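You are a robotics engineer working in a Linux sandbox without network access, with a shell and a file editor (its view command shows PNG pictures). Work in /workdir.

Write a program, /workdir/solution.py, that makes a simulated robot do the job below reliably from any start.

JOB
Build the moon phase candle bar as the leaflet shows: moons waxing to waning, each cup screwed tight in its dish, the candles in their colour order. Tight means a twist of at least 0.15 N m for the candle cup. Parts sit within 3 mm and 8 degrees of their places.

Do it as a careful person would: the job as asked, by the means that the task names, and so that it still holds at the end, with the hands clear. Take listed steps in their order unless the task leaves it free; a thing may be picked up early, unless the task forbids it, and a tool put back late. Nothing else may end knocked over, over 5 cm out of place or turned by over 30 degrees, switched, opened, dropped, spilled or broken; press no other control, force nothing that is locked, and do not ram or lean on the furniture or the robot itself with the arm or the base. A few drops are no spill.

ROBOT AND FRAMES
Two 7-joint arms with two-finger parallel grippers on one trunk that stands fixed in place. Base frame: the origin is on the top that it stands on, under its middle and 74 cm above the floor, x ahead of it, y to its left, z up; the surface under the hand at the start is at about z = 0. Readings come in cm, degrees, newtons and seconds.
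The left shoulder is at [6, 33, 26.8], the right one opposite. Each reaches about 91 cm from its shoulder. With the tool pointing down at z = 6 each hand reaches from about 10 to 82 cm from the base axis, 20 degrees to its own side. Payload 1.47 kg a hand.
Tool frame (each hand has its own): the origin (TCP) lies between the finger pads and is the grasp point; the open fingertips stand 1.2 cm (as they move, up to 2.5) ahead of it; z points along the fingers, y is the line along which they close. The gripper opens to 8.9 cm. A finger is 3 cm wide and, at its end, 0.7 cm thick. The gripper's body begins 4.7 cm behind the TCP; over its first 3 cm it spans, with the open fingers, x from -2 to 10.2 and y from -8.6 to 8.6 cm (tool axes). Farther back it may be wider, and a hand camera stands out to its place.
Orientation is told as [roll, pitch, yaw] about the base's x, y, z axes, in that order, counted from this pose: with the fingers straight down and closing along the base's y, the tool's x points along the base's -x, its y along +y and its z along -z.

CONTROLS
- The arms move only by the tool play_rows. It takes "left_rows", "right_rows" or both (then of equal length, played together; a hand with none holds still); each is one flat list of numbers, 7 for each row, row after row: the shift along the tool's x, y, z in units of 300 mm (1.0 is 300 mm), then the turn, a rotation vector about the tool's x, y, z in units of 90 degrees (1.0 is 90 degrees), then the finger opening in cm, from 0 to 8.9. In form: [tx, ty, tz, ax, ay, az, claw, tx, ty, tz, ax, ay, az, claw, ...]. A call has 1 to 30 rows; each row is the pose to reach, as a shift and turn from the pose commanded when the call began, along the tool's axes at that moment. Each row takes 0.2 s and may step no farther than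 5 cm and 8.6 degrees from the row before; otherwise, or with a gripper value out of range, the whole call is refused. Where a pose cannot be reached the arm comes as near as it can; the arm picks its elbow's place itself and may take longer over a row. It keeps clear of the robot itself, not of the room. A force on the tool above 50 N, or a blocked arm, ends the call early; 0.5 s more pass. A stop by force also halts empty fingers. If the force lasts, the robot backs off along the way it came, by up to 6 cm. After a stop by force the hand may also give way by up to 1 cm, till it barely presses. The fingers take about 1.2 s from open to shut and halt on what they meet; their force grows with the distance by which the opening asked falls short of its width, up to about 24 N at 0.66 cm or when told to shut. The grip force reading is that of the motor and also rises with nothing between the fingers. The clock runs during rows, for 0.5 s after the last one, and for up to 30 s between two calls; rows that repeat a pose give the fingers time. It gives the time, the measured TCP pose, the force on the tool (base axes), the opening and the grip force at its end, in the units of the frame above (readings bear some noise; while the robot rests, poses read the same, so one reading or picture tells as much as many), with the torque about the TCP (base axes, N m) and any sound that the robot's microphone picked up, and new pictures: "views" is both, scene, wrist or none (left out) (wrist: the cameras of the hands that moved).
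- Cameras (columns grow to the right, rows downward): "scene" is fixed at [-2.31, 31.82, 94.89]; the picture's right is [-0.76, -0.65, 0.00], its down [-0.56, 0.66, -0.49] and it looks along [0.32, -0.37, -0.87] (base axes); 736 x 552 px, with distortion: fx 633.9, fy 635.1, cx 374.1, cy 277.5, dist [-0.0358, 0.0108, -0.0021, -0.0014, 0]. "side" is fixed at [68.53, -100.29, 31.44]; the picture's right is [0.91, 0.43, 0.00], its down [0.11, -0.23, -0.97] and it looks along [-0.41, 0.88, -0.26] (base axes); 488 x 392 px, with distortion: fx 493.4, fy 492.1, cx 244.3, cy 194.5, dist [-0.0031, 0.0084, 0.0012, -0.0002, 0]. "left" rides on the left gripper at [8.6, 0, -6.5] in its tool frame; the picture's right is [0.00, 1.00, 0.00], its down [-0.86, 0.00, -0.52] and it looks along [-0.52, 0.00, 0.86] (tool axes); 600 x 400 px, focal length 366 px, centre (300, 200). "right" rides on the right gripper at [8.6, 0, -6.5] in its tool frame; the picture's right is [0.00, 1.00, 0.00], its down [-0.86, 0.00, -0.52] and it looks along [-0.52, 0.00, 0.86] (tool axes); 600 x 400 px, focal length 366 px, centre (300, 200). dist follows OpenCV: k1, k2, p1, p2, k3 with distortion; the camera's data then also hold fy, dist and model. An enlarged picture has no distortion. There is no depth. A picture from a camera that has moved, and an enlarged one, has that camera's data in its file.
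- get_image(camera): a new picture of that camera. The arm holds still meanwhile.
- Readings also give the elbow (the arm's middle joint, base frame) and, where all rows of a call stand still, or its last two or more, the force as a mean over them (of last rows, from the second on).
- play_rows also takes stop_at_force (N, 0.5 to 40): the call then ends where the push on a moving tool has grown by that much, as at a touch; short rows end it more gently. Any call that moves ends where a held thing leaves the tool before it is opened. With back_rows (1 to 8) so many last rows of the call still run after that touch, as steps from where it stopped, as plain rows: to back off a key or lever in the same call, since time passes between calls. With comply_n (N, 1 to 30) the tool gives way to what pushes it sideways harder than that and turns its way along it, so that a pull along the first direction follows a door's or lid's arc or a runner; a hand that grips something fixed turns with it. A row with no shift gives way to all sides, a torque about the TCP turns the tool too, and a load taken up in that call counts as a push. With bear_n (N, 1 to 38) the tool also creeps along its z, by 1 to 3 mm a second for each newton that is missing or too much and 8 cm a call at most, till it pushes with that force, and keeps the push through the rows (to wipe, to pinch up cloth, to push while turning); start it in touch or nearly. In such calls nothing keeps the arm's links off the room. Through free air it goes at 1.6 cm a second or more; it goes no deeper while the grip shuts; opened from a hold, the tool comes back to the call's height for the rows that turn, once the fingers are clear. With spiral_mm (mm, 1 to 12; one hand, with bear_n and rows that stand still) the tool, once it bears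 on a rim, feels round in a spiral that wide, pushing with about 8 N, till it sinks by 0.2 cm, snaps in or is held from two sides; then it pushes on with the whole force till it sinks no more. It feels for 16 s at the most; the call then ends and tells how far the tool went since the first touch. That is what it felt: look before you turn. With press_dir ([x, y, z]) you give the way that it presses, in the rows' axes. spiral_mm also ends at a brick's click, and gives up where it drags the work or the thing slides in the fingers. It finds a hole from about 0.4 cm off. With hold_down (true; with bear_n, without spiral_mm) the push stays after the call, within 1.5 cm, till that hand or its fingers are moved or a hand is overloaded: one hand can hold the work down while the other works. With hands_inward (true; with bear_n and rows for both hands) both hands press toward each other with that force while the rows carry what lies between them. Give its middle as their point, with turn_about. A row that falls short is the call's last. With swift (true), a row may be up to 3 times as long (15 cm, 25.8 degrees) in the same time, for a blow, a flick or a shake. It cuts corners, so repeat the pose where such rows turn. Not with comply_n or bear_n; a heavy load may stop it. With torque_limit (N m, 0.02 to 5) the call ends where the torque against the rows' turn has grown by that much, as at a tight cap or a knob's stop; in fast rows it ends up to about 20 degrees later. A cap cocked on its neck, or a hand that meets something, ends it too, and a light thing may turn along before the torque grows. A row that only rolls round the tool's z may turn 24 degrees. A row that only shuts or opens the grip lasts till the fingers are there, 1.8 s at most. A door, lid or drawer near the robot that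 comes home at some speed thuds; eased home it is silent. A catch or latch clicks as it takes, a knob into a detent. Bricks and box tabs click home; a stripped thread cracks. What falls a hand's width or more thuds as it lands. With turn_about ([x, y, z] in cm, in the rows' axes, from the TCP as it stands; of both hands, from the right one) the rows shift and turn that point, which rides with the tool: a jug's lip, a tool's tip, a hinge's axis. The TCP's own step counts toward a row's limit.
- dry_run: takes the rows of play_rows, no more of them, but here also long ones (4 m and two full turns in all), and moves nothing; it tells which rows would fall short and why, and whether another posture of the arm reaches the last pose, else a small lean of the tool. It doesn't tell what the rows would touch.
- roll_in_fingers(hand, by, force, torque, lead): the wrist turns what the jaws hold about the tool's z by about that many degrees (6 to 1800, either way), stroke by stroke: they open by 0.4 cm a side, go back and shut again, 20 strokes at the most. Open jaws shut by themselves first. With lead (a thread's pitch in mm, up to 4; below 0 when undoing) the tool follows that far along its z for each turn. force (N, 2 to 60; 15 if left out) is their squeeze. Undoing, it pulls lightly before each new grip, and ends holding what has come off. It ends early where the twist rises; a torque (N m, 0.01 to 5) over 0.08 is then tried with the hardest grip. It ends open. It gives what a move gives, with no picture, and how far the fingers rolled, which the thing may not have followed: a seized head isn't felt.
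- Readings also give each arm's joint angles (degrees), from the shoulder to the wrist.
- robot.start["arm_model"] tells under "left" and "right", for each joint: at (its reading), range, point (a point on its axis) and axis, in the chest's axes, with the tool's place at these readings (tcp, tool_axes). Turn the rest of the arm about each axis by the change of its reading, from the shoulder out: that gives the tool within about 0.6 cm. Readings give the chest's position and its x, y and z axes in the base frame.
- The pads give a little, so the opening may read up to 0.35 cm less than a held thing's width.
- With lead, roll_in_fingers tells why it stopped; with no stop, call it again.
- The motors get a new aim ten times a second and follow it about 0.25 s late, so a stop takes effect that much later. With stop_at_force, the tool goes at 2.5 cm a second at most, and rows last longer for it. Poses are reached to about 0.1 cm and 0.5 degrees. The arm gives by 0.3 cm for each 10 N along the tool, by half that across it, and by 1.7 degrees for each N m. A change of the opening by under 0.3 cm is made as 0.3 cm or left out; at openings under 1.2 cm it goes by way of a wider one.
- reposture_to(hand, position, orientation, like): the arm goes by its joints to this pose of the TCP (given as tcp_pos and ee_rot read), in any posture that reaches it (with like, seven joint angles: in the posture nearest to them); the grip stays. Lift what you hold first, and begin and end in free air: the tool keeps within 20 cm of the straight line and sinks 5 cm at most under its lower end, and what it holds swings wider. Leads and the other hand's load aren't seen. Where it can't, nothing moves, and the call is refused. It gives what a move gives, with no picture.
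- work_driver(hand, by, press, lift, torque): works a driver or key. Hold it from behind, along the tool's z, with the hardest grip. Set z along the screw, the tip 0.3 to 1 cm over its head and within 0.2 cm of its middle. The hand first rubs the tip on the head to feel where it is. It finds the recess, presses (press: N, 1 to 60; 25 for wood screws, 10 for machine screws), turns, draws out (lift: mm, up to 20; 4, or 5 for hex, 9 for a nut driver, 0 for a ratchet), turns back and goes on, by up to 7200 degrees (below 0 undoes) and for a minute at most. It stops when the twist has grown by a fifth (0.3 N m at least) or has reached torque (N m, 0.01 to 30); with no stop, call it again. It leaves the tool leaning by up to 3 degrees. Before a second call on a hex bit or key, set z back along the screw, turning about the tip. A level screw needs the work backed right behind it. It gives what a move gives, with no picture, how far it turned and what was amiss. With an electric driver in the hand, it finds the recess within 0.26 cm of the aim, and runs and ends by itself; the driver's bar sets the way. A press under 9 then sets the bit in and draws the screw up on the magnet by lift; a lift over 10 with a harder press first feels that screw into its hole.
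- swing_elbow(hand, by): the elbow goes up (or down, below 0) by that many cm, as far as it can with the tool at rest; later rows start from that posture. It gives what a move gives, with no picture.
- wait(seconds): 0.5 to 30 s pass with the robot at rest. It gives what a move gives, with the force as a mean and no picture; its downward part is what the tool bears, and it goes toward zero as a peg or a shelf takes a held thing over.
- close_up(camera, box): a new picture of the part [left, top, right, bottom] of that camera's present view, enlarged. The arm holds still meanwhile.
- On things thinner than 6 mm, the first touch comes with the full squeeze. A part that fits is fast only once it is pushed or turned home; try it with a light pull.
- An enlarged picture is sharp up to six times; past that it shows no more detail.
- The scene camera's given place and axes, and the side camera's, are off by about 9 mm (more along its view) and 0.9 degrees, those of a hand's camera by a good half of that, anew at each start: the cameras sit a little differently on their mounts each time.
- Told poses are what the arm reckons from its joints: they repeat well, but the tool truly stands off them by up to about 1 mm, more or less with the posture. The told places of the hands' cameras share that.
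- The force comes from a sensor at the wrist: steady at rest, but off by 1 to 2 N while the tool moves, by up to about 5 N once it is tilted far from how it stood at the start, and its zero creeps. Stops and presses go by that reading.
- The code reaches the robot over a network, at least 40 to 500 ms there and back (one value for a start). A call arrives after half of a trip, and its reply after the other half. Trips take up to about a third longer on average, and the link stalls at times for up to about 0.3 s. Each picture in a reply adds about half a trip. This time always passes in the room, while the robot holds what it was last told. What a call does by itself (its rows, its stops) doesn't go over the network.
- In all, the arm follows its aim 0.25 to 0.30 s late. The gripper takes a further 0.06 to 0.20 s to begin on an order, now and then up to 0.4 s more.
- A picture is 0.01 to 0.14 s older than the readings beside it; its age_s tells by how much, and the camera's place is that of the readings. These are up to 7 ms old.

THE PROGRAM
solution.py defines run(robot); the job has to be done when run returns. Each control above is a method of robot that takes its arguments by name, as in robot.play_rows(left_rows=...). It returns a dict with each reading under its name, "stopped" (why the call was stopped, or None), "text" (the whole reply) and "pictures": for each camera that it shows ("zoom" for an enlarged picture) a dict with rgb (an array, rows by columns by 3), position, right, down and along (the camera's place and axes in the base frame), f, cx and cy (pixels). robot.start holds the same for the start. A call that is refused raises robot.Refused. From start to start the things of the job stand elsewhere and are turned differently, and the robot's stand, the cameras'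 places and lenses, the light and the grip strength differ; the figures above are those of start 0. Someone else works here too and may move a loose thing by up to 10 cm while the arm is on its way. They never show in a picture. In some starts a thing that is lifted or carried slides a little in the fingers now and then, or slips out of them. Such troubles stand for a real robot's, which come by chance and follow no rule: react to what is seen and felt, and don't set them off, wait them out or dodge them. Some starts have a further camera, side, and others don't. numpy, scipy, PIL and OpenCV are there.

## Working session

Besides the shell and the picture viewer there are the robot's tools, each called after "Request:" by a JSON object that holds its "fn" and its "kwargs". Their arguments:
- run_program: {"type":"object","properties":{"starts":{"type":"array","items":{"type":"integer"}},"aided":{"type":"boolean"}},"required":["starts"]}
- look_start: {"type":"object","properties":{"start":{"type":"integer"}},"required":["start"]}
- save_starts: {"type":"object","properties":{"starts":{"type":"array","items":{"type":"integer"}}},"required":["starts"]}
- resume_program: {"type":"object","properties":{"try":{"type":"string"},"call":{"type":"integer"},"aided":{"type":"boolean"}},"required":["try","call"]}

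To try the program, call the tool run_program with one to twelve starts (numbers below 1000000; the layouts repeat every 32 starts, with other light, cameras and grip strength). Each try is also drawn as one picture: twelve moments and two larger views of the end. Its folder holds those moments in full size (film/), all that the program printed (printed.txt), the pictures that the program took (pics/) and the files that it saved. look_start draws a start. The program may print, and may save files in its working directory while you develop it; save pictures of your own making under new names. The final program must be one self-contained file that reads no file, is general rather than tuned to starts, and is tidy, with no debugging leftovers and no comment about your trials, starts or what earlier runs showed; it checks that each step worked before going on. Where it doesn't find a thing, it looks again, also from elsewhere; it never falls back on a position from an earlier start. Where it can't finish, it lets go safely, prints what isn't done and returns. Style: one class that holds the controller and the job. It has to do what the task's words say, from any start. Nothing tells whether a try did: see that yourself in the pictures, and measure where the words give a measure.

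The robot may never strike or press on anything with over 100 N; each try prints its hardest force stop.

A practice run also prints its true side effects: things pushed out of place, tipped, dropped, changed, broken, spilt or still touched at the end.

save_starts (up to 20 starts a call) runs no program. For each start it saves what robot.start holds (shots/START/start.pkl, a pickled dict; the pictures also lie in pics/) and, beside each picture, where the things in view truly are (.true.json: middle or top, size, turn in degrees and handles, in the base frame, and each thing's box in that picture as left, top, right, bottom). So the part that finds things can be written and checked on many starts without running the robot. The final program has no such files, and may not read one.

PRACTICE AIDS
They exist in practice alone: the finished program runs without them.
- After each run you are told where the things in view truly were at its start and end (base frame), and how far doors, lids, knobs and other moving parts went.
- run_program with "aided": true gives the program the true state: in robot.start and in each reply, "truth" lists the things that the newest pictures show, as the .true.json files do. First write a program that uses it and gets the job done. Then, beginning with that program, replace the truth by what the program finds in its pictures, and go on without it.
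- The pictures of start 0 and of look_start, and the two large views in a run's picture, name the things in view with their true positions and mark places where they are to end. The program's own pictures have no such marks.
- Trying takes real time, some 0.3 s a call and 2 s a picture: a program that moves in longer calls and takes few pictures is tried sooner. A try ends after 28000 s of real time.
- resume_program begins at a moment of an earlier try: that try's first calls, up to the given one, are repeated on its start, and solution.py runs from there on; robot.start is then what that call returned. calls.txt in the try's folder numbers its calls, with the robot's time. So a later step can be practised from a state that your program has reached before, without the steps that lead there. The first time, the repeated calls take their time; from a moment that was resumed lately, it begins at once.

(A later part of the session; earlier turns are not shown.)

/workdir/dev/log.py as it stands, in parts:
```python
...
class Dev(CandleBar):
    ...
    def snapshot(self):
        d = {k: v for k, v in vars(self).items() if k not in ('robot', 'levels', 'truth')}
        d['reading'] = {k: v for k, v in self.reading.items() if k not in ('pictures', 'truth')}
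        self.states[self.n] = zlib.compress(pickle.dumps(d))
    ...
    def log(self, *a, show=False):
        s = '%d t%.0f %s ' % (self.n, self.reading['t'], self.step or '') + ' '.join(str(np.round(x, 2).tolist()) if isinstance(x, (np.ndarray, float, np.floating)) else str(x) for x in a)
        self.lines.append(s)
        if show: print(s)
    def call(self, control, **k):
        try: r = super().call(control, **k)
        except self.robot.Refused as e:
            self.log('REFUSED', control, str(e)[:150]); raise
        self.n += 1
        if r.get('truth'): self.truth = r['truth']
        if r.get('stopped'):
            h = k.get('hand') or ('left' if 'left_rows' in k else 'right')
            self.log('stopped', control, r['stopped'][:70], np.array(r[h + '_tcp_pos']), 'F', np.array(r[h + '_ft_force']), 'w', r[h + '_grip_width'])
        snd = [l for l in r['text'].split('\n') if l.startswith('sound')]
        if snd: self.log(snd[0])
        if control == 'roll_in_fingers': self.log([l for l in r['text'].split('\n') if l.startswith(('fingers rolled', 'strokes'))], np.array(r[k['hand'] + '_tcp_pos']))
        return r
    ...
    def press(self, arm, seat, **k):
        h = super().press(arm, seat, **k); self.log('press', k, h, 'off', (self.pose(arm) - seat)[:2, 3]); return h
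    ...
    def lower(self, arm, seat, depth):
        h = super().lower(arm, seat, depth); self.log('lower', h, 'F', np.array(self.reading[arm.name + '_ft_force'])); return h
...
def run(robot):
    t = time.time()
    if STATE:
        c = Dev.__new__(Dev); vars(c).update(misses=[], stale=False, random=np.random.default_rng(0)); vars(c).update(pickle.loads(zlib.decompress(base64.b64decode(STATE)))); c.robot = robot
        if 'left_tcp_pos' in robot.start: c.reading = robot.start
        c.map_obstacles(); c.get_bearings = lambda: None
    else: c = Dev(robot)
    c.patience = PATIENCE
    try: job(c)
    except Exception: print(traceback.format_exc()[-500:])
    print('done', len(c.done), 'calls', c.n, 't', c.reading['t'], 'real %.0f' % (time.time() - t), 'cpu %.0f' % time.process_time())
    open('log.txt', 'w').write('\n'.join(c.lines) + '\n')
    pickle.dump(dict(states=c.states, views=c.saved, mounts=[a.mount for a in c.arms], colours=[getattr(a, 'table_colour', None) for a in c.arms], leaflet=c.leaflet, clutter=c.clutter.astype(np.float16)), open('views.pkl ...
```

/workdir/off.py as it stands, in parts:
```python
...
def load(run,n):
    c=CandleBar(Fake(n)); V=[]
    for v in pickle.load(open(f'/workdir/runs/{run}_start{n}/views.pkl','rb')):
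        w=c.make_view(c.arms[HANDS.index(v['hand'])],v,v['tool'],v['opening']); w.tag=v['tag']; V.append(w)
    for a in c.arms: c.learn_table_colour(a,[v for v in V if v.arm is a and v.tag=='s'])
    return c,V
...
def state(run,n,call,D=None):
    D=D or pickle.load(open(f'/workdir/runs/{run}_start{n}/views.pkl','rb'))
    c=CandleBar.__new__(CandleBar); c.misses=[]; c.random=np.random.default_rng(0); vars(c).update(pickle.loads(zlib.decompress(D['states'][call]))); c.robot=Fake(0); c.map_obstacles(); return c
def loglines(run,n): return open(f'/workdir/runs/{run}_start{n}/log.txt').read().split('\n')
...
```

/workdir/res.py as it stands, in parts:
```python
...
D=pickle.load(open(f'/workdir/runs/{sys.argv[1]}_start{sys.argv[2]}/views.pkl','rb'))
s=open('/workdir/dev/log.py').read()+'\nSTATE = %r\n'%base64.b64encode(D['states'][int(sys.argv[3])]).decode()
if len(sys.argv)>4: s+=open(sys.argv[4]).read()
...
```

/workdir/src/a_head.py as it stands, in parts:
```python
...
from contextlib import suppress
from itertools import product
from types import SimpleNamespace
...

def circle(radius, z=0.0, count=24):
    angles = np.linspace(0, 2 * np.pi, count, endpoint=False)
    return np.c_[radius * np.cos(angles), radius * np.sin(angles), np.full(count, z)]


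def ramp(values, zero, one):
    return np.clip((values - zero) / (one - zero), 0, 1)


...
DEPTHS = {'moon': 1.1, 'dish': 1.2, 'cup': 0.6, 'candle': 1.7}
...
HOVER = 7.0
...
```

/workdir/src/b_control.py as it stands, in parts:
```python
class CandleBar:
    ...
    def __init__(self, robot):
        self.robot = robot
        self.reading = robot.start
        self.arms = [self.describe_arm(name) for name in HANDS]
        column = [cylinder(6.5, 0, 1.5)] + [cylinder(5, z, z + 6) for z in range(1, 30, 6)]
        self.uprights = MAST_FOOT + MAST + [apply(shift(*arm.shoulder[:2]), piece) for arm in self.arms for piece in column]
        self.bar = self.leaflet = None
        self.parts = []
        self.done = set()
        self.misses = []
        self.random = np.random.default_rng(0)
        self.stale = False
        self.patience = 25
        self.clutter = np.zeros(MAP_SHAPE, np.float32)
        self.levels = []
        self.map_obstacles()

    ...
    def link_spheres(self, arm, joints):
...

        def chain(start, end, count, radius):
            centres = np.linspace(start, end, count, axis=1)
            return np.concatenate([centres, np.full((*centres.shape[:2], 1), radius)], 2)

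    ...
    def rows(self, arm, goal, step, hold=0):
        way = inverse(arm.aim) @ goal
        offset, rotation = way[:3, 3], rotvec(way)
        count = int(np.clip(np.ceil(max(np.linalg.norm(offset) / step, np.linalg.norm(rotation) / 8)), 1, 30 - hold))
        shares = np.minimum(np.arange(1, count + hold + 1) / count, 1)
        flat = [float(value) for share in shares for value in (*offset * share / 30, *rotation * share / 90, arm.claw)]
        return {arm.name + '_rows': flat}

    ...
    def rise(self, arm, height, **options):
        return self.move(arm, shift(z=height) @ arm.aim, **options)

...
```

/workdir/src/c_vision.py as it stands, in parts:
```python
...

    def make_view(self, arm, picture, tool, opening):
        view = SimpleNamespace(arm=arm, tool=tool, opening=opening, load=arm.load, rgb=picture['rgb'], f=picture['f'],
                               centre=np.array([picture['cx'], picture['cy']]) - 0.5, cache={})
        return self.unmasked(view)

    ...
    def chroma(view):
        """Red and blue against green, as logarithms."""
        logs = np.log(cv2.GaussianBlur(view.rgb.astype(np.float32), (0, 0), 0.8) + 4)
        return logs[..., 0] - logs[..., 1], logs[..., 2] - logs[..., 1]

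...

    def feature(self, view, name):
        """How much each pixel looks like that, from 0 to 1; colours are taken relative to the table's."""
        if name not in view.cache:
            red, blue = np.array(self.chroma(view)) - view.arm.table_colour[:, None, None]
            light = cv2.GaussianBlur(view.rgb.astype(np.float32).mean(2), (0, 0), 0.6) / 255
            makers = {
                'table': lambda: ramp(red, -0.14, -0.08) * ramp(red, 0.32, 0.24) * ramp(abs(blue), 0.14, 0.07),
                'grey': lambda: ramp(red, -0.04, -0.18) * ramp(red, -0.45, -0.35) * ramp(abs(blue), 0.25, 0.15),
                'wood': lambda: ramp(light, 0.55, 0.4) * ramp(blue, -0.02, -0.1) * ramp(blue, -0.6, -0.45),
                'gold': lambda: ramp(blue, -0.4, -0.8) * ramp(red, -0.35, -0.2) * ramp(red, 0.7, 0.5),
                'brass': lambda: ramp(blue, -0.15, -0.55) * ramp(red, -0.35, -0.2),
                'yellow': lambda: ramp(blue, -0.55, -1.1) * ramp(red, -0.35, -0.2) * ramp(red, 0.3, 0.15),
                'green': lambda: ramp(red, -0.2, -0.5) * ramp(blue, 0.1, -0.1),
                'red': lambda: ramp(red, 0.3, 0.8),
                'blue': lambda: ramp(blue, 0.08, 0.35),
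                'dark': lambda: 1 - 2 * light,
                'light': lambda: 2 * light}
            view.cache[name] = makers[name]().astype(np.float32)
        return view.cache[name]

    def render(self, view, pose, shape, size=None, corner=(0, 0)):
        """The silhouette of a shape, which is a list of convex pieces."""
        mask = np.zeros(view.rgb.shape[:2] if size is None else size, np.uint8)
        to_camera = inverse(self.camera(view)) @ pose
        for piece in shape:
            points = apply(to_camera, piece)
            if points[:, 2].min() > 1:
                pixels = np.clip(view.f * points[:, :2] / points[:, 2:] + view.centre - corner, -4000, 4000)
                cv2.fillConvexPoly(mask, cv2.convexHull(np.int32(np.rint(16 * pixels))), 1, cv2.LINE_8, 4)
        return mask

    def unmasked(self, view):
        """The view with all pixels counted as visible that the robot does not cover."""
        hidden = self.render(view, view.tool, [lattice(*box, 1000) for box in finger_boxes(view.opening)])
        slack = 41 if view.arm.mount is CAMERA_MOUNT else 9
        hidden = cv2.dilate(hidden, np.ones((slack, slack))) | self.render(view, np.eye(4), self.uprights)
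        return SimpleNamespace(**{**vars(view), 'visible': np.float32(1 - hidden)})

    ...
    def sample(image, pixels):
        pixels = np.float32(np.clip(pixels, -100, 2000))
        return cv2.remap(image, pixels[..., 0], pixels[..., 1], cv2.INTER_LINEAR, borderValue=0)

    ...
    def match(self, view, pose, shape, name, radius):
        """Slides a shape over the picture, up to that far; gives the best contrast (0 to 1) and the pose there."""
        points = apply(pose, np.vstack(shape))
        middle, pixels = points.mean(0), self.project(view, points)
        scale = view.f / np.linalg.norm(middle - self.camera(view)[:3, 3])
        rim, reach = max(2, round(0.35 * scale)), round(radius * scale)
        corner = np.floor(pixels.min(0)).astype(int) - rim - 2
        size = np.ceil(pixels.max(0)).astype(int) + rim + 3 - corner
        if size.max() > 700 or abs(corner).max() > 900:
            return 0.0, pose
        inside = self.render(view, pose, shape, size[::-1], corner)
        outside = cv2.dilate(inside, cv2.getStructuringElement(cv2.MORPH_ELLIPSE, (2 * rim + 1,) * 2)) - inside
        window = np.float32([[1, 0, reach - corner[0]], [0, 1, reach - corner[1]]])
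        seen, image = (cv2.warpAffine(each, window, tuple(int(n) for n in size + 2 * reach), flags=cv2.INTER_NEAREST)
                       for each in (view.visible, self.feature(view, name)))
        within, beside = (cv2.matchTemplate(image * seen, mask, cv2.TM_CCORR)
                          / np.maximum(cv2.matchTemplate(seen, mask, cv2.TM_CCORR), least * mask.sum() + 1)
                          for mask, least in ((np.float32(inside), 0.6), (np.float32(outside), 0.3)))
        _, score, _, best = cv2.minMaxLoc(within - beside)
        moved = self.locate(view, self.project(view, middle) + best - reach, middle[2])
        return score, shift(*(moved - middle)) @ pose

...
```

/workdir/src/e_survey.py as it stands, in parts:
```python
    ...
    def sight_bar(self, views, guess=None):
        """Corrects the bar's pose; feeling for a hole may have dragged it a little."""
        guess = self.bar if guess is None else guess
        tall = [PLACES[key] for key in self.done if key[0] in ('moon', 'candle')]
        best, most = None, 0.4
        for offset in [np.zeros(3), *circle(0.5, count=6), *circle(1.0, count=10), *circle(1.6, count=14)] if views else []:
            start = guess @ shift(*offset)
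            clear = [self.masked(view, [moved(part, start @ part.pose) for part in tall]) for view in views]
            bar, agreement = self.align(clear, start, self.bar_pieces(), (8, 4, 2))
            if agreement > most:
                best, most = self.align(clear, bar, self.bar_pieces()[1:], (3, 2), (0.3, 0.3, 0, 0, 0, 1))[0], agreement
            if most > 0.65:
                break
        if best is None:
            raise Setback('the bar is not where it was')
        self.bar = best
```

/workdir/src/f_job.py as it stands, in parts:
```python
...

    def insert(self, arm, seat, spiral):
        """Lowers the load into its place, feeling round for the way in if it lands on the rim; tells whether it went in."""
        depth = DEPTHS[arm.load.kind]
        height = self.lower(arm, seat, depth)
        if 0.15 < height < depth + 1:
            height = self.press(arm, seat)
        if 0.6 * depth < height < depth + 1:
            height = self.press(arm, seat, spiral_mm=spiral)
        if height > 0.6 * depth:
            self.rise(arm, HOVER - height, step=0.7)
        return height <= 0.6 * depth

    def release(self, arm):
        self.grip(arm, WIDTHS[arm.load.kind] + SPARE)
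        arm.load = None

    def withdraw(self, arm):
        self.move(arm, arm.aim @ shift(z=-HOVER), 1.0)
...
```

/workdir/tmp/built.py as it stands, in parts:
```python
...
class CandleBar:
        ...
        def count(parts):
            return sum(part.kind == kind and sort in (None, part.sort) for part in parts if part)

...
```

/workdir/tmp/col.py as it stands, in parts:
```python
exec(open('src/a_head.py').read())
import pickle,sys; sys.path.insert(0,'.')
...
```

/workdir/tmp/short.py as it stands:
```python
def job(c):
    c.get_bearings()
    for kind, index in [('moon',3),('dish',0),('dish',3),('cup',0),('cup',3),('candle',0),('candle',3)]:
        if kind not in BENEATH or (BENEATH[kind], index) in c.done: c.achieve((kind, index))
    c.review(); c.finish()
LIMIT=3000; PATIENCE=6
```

```bash
cd /workdir; ls runs | grep ^030; cut -c1-200 runs/030_start17/log.txt; uptime
```

```text
030_start10
030_start11
030_start12
030_start13
030_start14
030_start15
030_start16
030_start17
030_start18
030_start19
030_start20
030_start21
0 t0  vias 2
45 t64  calibrated right 8 agree 0.8 [27.26, -7.6] -88.41
66 t98  calibrated left 7 agree 0.83 [27.31, -7.65] -88.63
66 t98  stock 28 10s cagr(40,-24)82 caye(40,-19)80 care(39,-30)69 cabl(40,-14)83 mofu(38,8)88 moha(38,-3)83 mogi(38,13)83 mocr(38,2)83 mocr(36,-39)75 mogi(37,-46)74 moha(37,-52)72 cu(11,-0)82 cu(27,-4
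66 t98 moon3 SNAP real 315
68 t113 moon3 sight inspect_moon moon full [38.47, 7.79, 2.0] ax [0.0, 0.0, 1.0] d [0.11, 0.01] score 0.93
68 t113 moon3 take left moon full cost 0.44 tilt 0.0 q [38, -3, 0, 138, 0, 46, -52]
72 t121 moon3 sight take moon full [38.51, 7.9, 2.0] ax [0.0, 0.0, 1.0] d [0.04, 0.1] score 0.83
76 t131 moon3 held w 0.81
77 t131 moon3 SNAP fit
77 t131 moon3 vias 1
81 t135 moon3 bar d [-0.02, 0.1] 0.15
83 t142 moon3 stopped play_rows stopped in row 9 (left hand): the force on the tool changed by as much [30.75, -7.54, 7.16] F [-0.7, -0.7, 0.4] w 0.81
83 t142 moon3 lower 0.68 F [-0.7, -0.7, 0.4]
84 t144 moon3 press {} 0.67 off [-0.03, -0.04]
85 t161 moon3 press {'spiral_mm': 3} 0.65 off [-0.46, 0.45]
88 t171 moon3 bar d [-0.52, -0.41] 0.75
88 t171 moon3 shows ('moon', 3) [0.87]
88 t171 dish0 SNAP real 2710
88 t171 dish0 take right dish None cost 0.5 tilt 0.0 q [72, 39, 0, 84, 0, 57, -3]
92 t211 dish0 vias 1
98 t222 dish0 sight take dish None [25.89, 26.97, 0.0] ax [0.0, 0.0, 1.0] d [0.04, 0.06] score 0.91
102 t234 dish0 held w 5.08
103 t234 dish0 SNAP fit
106 t238 dish0 bar d [-0.04, -0.02] -0.33
108 t247 dish0 stopped play_rows stopped in row 14 (right hand): the force on the tool changed by as mu [23.88, 7.86, 4.72] F [0.2, 0.5, 0.5] w 5.08
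108 t247 dish0 lower 0.04 F [0.2, 0.5, 0.5]
111 t251 dish0 bar d [0.02, 0.12] 0.29
111 t251 dish0 shows ('dish', 0) [0.7]
111 t251 dish3 SNAP real 2838
111 t251 dish3 take right dish None cost 1.0 tilt -20.0 q [-36, 9, -2, 129, -19, 56, -40]
112 t253 dish3 vias 2
118 t264 dish3 sight take dish None [32.58, -63.0, 0.0] ax [0.0, 0.0, 1.0] d [-0.05, -0.26] score 0.93
122 t278 dish3 held w 5.16
123 t278 dish3 SNAP fit
123 t278 dish3 vias 2
129 t285 dish3 bar d [-0.04, -0.13] 0.22
131 t294 dish3 stopped play_rows stopped in row 14 (right hand): the force on the tool changed by as mu [24.92, -22.19, 5.03] F [0.2, 0.2, -0.2] w 5.12
131 t294 dish3 lower -0.03 F [0.2, 0.2, -0.2]
134 t298 dish3 bar d [0.04, 0.04] -0.08
134 t298 dish3 shows ('dish', 3) [0.9]
134 t298 cup0 SNAP real 2958
136 t303 cup0 sight inspect_cup cup None [13.27, 6.8, 1.2] ax [0.86, 0.51, 0.0] d [0.01, 0.11] score 0.84
138 t307 cup0 sight inspect_cup cup None [13.26, 6.75, 1.2] ax [0.83, 0.56, 0.0] d [-0.02, -0.06] score 0.84
138 t307 cup0 stage to [46.0, 24.0, 1.55] ax [0.0, 0.0, 1.0]
138 t307 cup0 take right cup None cost 2.19 tilt -25.0 q [67, 20, 2, 114, 14, 68, 27]
142 t316 cup0 sight take cup None [13.33, 6.75, 1.2] ax [0.82, 0.57, 0.0] d [0.07, 0.0] score 0.87
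146 t328 cup0 held w 2.41
147 t328 cup0 vias 2
154 t345 cup0 stopped play_rows stopped in row 10 (right hand): the force on the tool changed by as mu [44.33, 23.55, 3.18] F [0.4, 0.9, 0.4] w 2.41
154 t345 cup0 lower 0.07 F [0.4, 0.9, 0.4]
156 t349 cup0 vias 1
163 t364 cup0 sight inspect_cup cup None [46.07, 24.01, 1.55] ax [0.0, 0.0, 1.0] d [0.07, 0.01] score 0.88
165 t367 cup0 sight inspect_cup cup None [46.09, 24.03, 1.55] ax [0.0, 0.0, 1.0] d [0.02, 0.02] score 0.88
165 t367 cup0 take left cup None cost 0.0 tilt 0.0 q [13, -1, 0, 139, 0, 41, -2]
169 t371 cup0 sight take cup None [46.07, 24.01, 1.55] ax [0.0, 0.0, 1.0] d [-0.02, -0.02] score 0.85
173 t383 cup0 held w 2.31
174 t383 cup0 SNAP fit
174 t383 cup0 vias 1
178 t388 cup0 bar d [0.02, -0.28] -1.11
180 t395 cup0 stopped play_rows stopped in row 9 (left hand): the force on the tool changed by as much [23.78, 7.85, 6.75] F [0.0, -0.4, -0.4] w 2.24
180 t395 cup0 lower 0.02 F [0.0, -0.4, -0.4]
182 t459 cup0 ['fingers rolled: 1000.0', 'strokes: 7'] [23.66, 7.74, 6.52]
183 t483 cup0 stopped roll_in_fingers the twist at the wrist rose to the torque asked for [23.66, 7.7, 6.43] F [0.0, -0.6, 0.0] w 3.48
183 t483 cup0 ['fingers rolled: 85.0', 'strokes: 3'] [23.66, 7.7, 6.43]
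186 t488 cup0 bar d [-0.01, 0.05] 0.35
186 t488 cup0 shows ('cup', 0) [0.81]
186 t488 cup3 SNAP real 3533
 19:50:33 up  5:39,  0 users,  load average: 0.00, 1.73, 10.20
```

```bash
cd /workdir && for n in 10 11 12 13 14 15 16 18 19 20 21; do echo $n $(ls runs/030_start$n | tr '\n' ' ') $(ls runs/030_start$n/pics 2>/dev/null | wc -l) $(tail -1 runs/030_start$n/calls.txt 2>/dev/null | cut -c1-80); done; ls -la --time-style=full-iso runs/030_start10 | head; free -m; df -h /workdir /tmp | cat; dmesg 2>/dev/null | tail -5; cat /sys/fs/cgroup/memory.max /sys/fs/cgroup/memory.events /sys/fs/cgroup/memory.peak 2>/dev/null; ps aux --sort=-rss | head -5 | cut -c1-200; du -sh runs
```

```text
10 pics printed.txt solution.py 58
11 pics printed.txt solution.py 64
12 pics printed.txt solution.py 64
13 pics printed.txt solution.py 72
14 pics printed.txt solution.py 70
15 pics printed.txt solution.py 82
16 pics printed.txt solution.py 72
18 pics printed.txt solution.py 78
19 pics printed.txt solution.py 72
20 pics printed.txt solution.py 74
21 pics printed.txt solution.py 74
total 96
drwxr-xr-x  4 agent agent  4096 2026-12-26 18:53:08.488560320 +0000 .
drwxr-xr-x 59 agent agent  4096 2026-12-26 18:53:14.288560532 +0000 ..
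drwxr-xr-x  2 agent agent  4096 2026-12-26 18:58:25.292571899 +0000 .link
drwxr-xr-x  2 agent agent  4096 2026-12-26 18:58:25.004571888 +0000 pics
-rw-r--r--  1 agent agent     0 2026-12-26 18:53:08.456560319 +0000 printed.txt
-rw-r--r--  1 agent agent 79861 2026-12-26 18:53:07.830004247 +0000 solution.py
               total        used        free      shared  buff/cache   available
Mem:            3984         362        3638          13         207        3622
Swap:              0           0           0
Filesystem      Size  Used Avail Use% Mounted on
/dev/vda        252G  3.5G   78G   5% /
/dev/vda        252G  3.5G   78G   5% /
USER       PID %CPU %MEM    VSZ   RSS TTY      STAT START   TIME COMMAND
root         1  0.3  0.3  65692 13452 ?        S<Ll 14:10   1:14 /process_api --firecracker-init --addr 0.0.0.0:2024 --max-ws-buffer-size 32768 --block-local-connections --log-vsock-port 5002 --contro
agent     8286  0.0  0.1   7112  4232 ?        R    19:50   0:00 ps aux --sort=-rss
agent      445  0.0  0.0   5984  3476 ?        Ss   14:11   0:00 bash /dev/fd/3
2.0G	runs
```

```bash
cd /workdir && python - <<'EOF'
s=open('src/c_vision.py').read()
old=s[s.index("    def feature(self"):s.index("    def render(")]
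new='''    def feature(self, view, name):
        """How much each pixel looks like that, from 0 to 1; colours are taken relative to the table's."""
        key = view.number, name
        if key not in self.features:
            red, blue = np.array(self.chroma(view)) - view.arm.table_colour[:, None, None]
            light = cv2.GaussianBlur(view.rgb.astype(np.float32).mean(2), (0, 0), 0.6) / 255
            makers = {
                'table': lambda: ramp(red, -0.14, -0.08) * ramp(red, 0.32, 0.24) * ramp(abs(blue), 0.14, 0.07),
                'grey': lambda: ramp(red, -0.04, -0.18) * ramp(red, -0.45, -0.35) * ramp(abs(blue), 0.25, 0.15),
                'wood': lambda: ramp(light, 0.55, 0.4) * ramp(blue, -0.02, -0.1) * ramp(blue, -0.6, -0.45),
                'gold': lambda: ramp(blue, -0.4, -0.8) * ramp(red, -0.35, -0.2) * ramp(red, 0.7, 0.5),
                'brass': lambda: ramp(blue, -0.15, -0.55) * ramp(red, -0.35, -0.2),
                'yellow': lambda: ramp(blue, -0.55, -1.1) * ramp(red, -0.35, -0.2) * ramp(red, 0.3, 0.15),
                'green': lambda: ramp(red, -0.2, -0.5) * ramp(blue, 0.1, -0.1),
                'red': lambda: ramp(red, 0.3, 0.8),
                'blue': lambda: ramp(blue, 0.08, 0.35),
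                'dark': lambda: 1 - 2 * light,
                'light': lambda: 2 * light}
            self.features = dict(list(self.features.items())[-35:])
            self.features[key] = makers[name]().astype(np.float32)
        return self.features[key]

'''
s=s.replace(old,new)
s=s.replace("- 0.5, cache={})","- 0.5, number=next(self.numbers))")
s=s.replace("'visible': np.float32(1 - hidden)}","'visible': 1 - hidden}")
s=s.replace("return cv2.remap(image, pixels[..., 0]","return cv2.remap(np.asarray(image, np.float32), pixels[..., 0]")
s=s.replace("for each in (view.visible, self.feature(view, name)))","for each in (view.visible, self.feature(view, name)))\n        seen = np.float32(seen)")
open('src/c_vision.py','w').write(s)
b=open('src/b_control.py').read()
b=b.replace("        self.misses = []\n        self.random","        self.misses = []\n        self.features, self.numbers = {}, count()\n        self.random")
b=b.replace("def chain(start, end, count, radius):\n            centres = np.linspace(start, end, count, axis=1)","def chain(start, end, number, radius):\n            centres = np.linspace(start, end, number, axis=1)")
old=b[b.index("        count = int(np.clip"):b.index("        flat = [float")]
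b=b.replace(old,old.replace("count","number"))
open('src/b_control.py','w').write(b)
a=open('src/a_head.py').read()
a=a.replace("from itertools import product","from itertools import count, product").replace("def circle(radius, z=0.0, count=24):\n    angles = np.linspace(0, 2 * np.pi, count, endpoint=False)\n    return np.c_[radius * np.cos(angles), radius * np.sin(angles), np.full(count, z)]","def circle(radius, z=0.0, number=24):\n    angles = np.linspace(0, 2 * np.pi, number, endpoint=False)\n    return np.c_[radius * np.cos(angles), radius * np.sin(angles), np.full(number, z)]")
open('src/a_head.py','w').write(a)
e=open('src/e_survey.py').read().replace("count=6","number=6").replace("count=10","number=10").replace("count=14","number=14"); open('src/e_survey.py','w').write(e)
f=open('src/f_job.py').read()
old=f[f.index("    def insert("):f.index("    def release(")]
new='''    def insert(self, arm, seat, spiral):
        """Lowers the load into its place, feeling round for the way in if it lands on the rim; tells whether it went in.

        A load that has slid in the fingers keeps the tool high even when it is in. For a cup, only screwing can tell.
        """
        depth = DEPTHS[arm.load.kind]
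        height, highest = self.lower(arm, seat, depth), depth - 0.25
        if 0.15 < height < depth + 1:
            height = self.press(arm, seat)
        if highest < height < depth + 1:
            highest = depth + 1 if arm.load.kind == 'cup' else max(highest, height - depth / 2)
            height = self.press(arm, seat, spiral_mm=spiral)
        if height > highest:
            self.rise(arm, HOVER - height, step=0.7)
        return height <= highest

'''
f=f.replace(old,new); open('src/f_job.py','w').write(f)
d=open('dev/log.py').read()
d=d.replace("if k not in ('robot', 'levels', 'truth')}","if k not in ('robot', 'levels', 'truth', 'features', 'numbers')}").replace("misses=[], stale=False,","misses=[], stale=False, features={}, numbers=count(),")
d=d.replace("""        snd = [l""","""        if 'spiral_mm' in k: self.log('spiral text', [l[:200] for l in r['text'].split('\\n') if not l.startswith(('left', 'right', 'chest', 't:', 'truth'))])
        snd = [l""")
d=d.replace("'cpu %.0f' % time.process_time())","'cpu %.0f' % time.process_time(), 'MB', __import__('resource').getrusage(0).ru_maxrss // 1024)")
open('dev/log.py','w').write(d)
o=open('off.py').read().replace("c.misses=[]; ","c.misses=[]; c.features={}; c.numbers=count(); "); open('off.py','w').write(o)
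EOF
grep -n "count" src/*.py | cut -c1-150; python tmp/mem.py; rm -rf runs/030_start1[0-68-9] runs/030_start2*; cat runs/030_start17/calls.txt | sed -n 84,87p | cut -c1-200
```

```text
src/a_head.py:7:from itertools import count, product
src/b_control.py:16:        self.features, self.numbers = {}, count()
src/b_control.py:339:        """A pose at that reach from the arm's column; the heading counts outward from straight ahead."""
src/c_vision.py:35:        counts, reds, blues = np.histogram2d(red.ravel(), blue.ravel(), [np.arange(0.08, 0.5, 0.01), np.arange(-0.18, 0.2, 0.01)])
src/c_vision.py:36:        i, j = np.unravel_index(cv2.GaussianBlur(counts, (0, 0), 2).argmax(), counts.shape)
src/c_vision.py:73:        """The view with all pixels counted as visible that the robot does not cover."""
src/c_vision.py:97:        """A feature on the map's cells at that height, as the mean over the views; known parts count as bare table."""
src/c_vision.py:100:        total, count = np.zeros(MAP_SHAPE, np.float32), np.zeros(MAP_SHAPE, np.float32)
src/c_vision.py:107:            count += weight
src/c_vision.py:108:        return total / np.maximum(count, 1)
src/d_stock.py:14:    def best_views(self, views, point, count=5):
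src/d_stock.py:20:        return [view for view in sorted(views, key=rank)[:count] if rank(view) < 130]
src/d_stock.py:39:        def count(parts):
src/d_stock.py:42:        return count(PLACES.values()) - count(self.placed() + self.parts + [arm.load for arm in self.arms])
src/d_stock.py:76:        """What is not seen to be bare table counts as high as a box, but as low as a rack round racked parts."""
imports 90 MB peak; now 90
views 28 151 MB peak; now 149
colour 179 MB peak; now 150
spot 216 MB peak; now 216
cal 217 MB peak; now 218
stock 10.1 228 MB peak; now 229
plan 230 MB peak; now 230
plan96 230 MB peak; now 230
84 143.8 s play_rows
85 160.9 s play_rows
86 164.9 s play_rows
87 171.3 s play_rows
```

```bash
cd /workdir && python - <<'EOF'
import re
def sub(f,a,b):
    s=open(f).read(); assert a in s,(f,a); open(f,'w').write(s.replace(a,b))
sub('src/a_head.py',"import count, product","import product")
sub('src/b_control.py',"self.features, self.numbers = {}, count()","self.features, self.view_count = {}, 0")
sub('src/c_vision.py',"number=next(self.numbers))","number=self.view_count)")
sub('src/c_vision.py',"    def make_view(self, arm, picture, tool, opening):\n","    def make_view(self, arm, picture, tool, opening):\n        self.view_count += 1\n")
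sub('dev/log.py',"numbers=count(),","view_count=0,"); sub('dev/log.py',", 'numbers')",")")
sub('off.py',"c.numbers=count()","c.view_count=0")
EOF
python tmp/mem.py | tail -1; cat dev/log.py tmp/short.py > tmp/tail.py; ./build.sh tmp/tail.py
```

```text
plan96 230 MB peak; now 230
1509 solution.py
```

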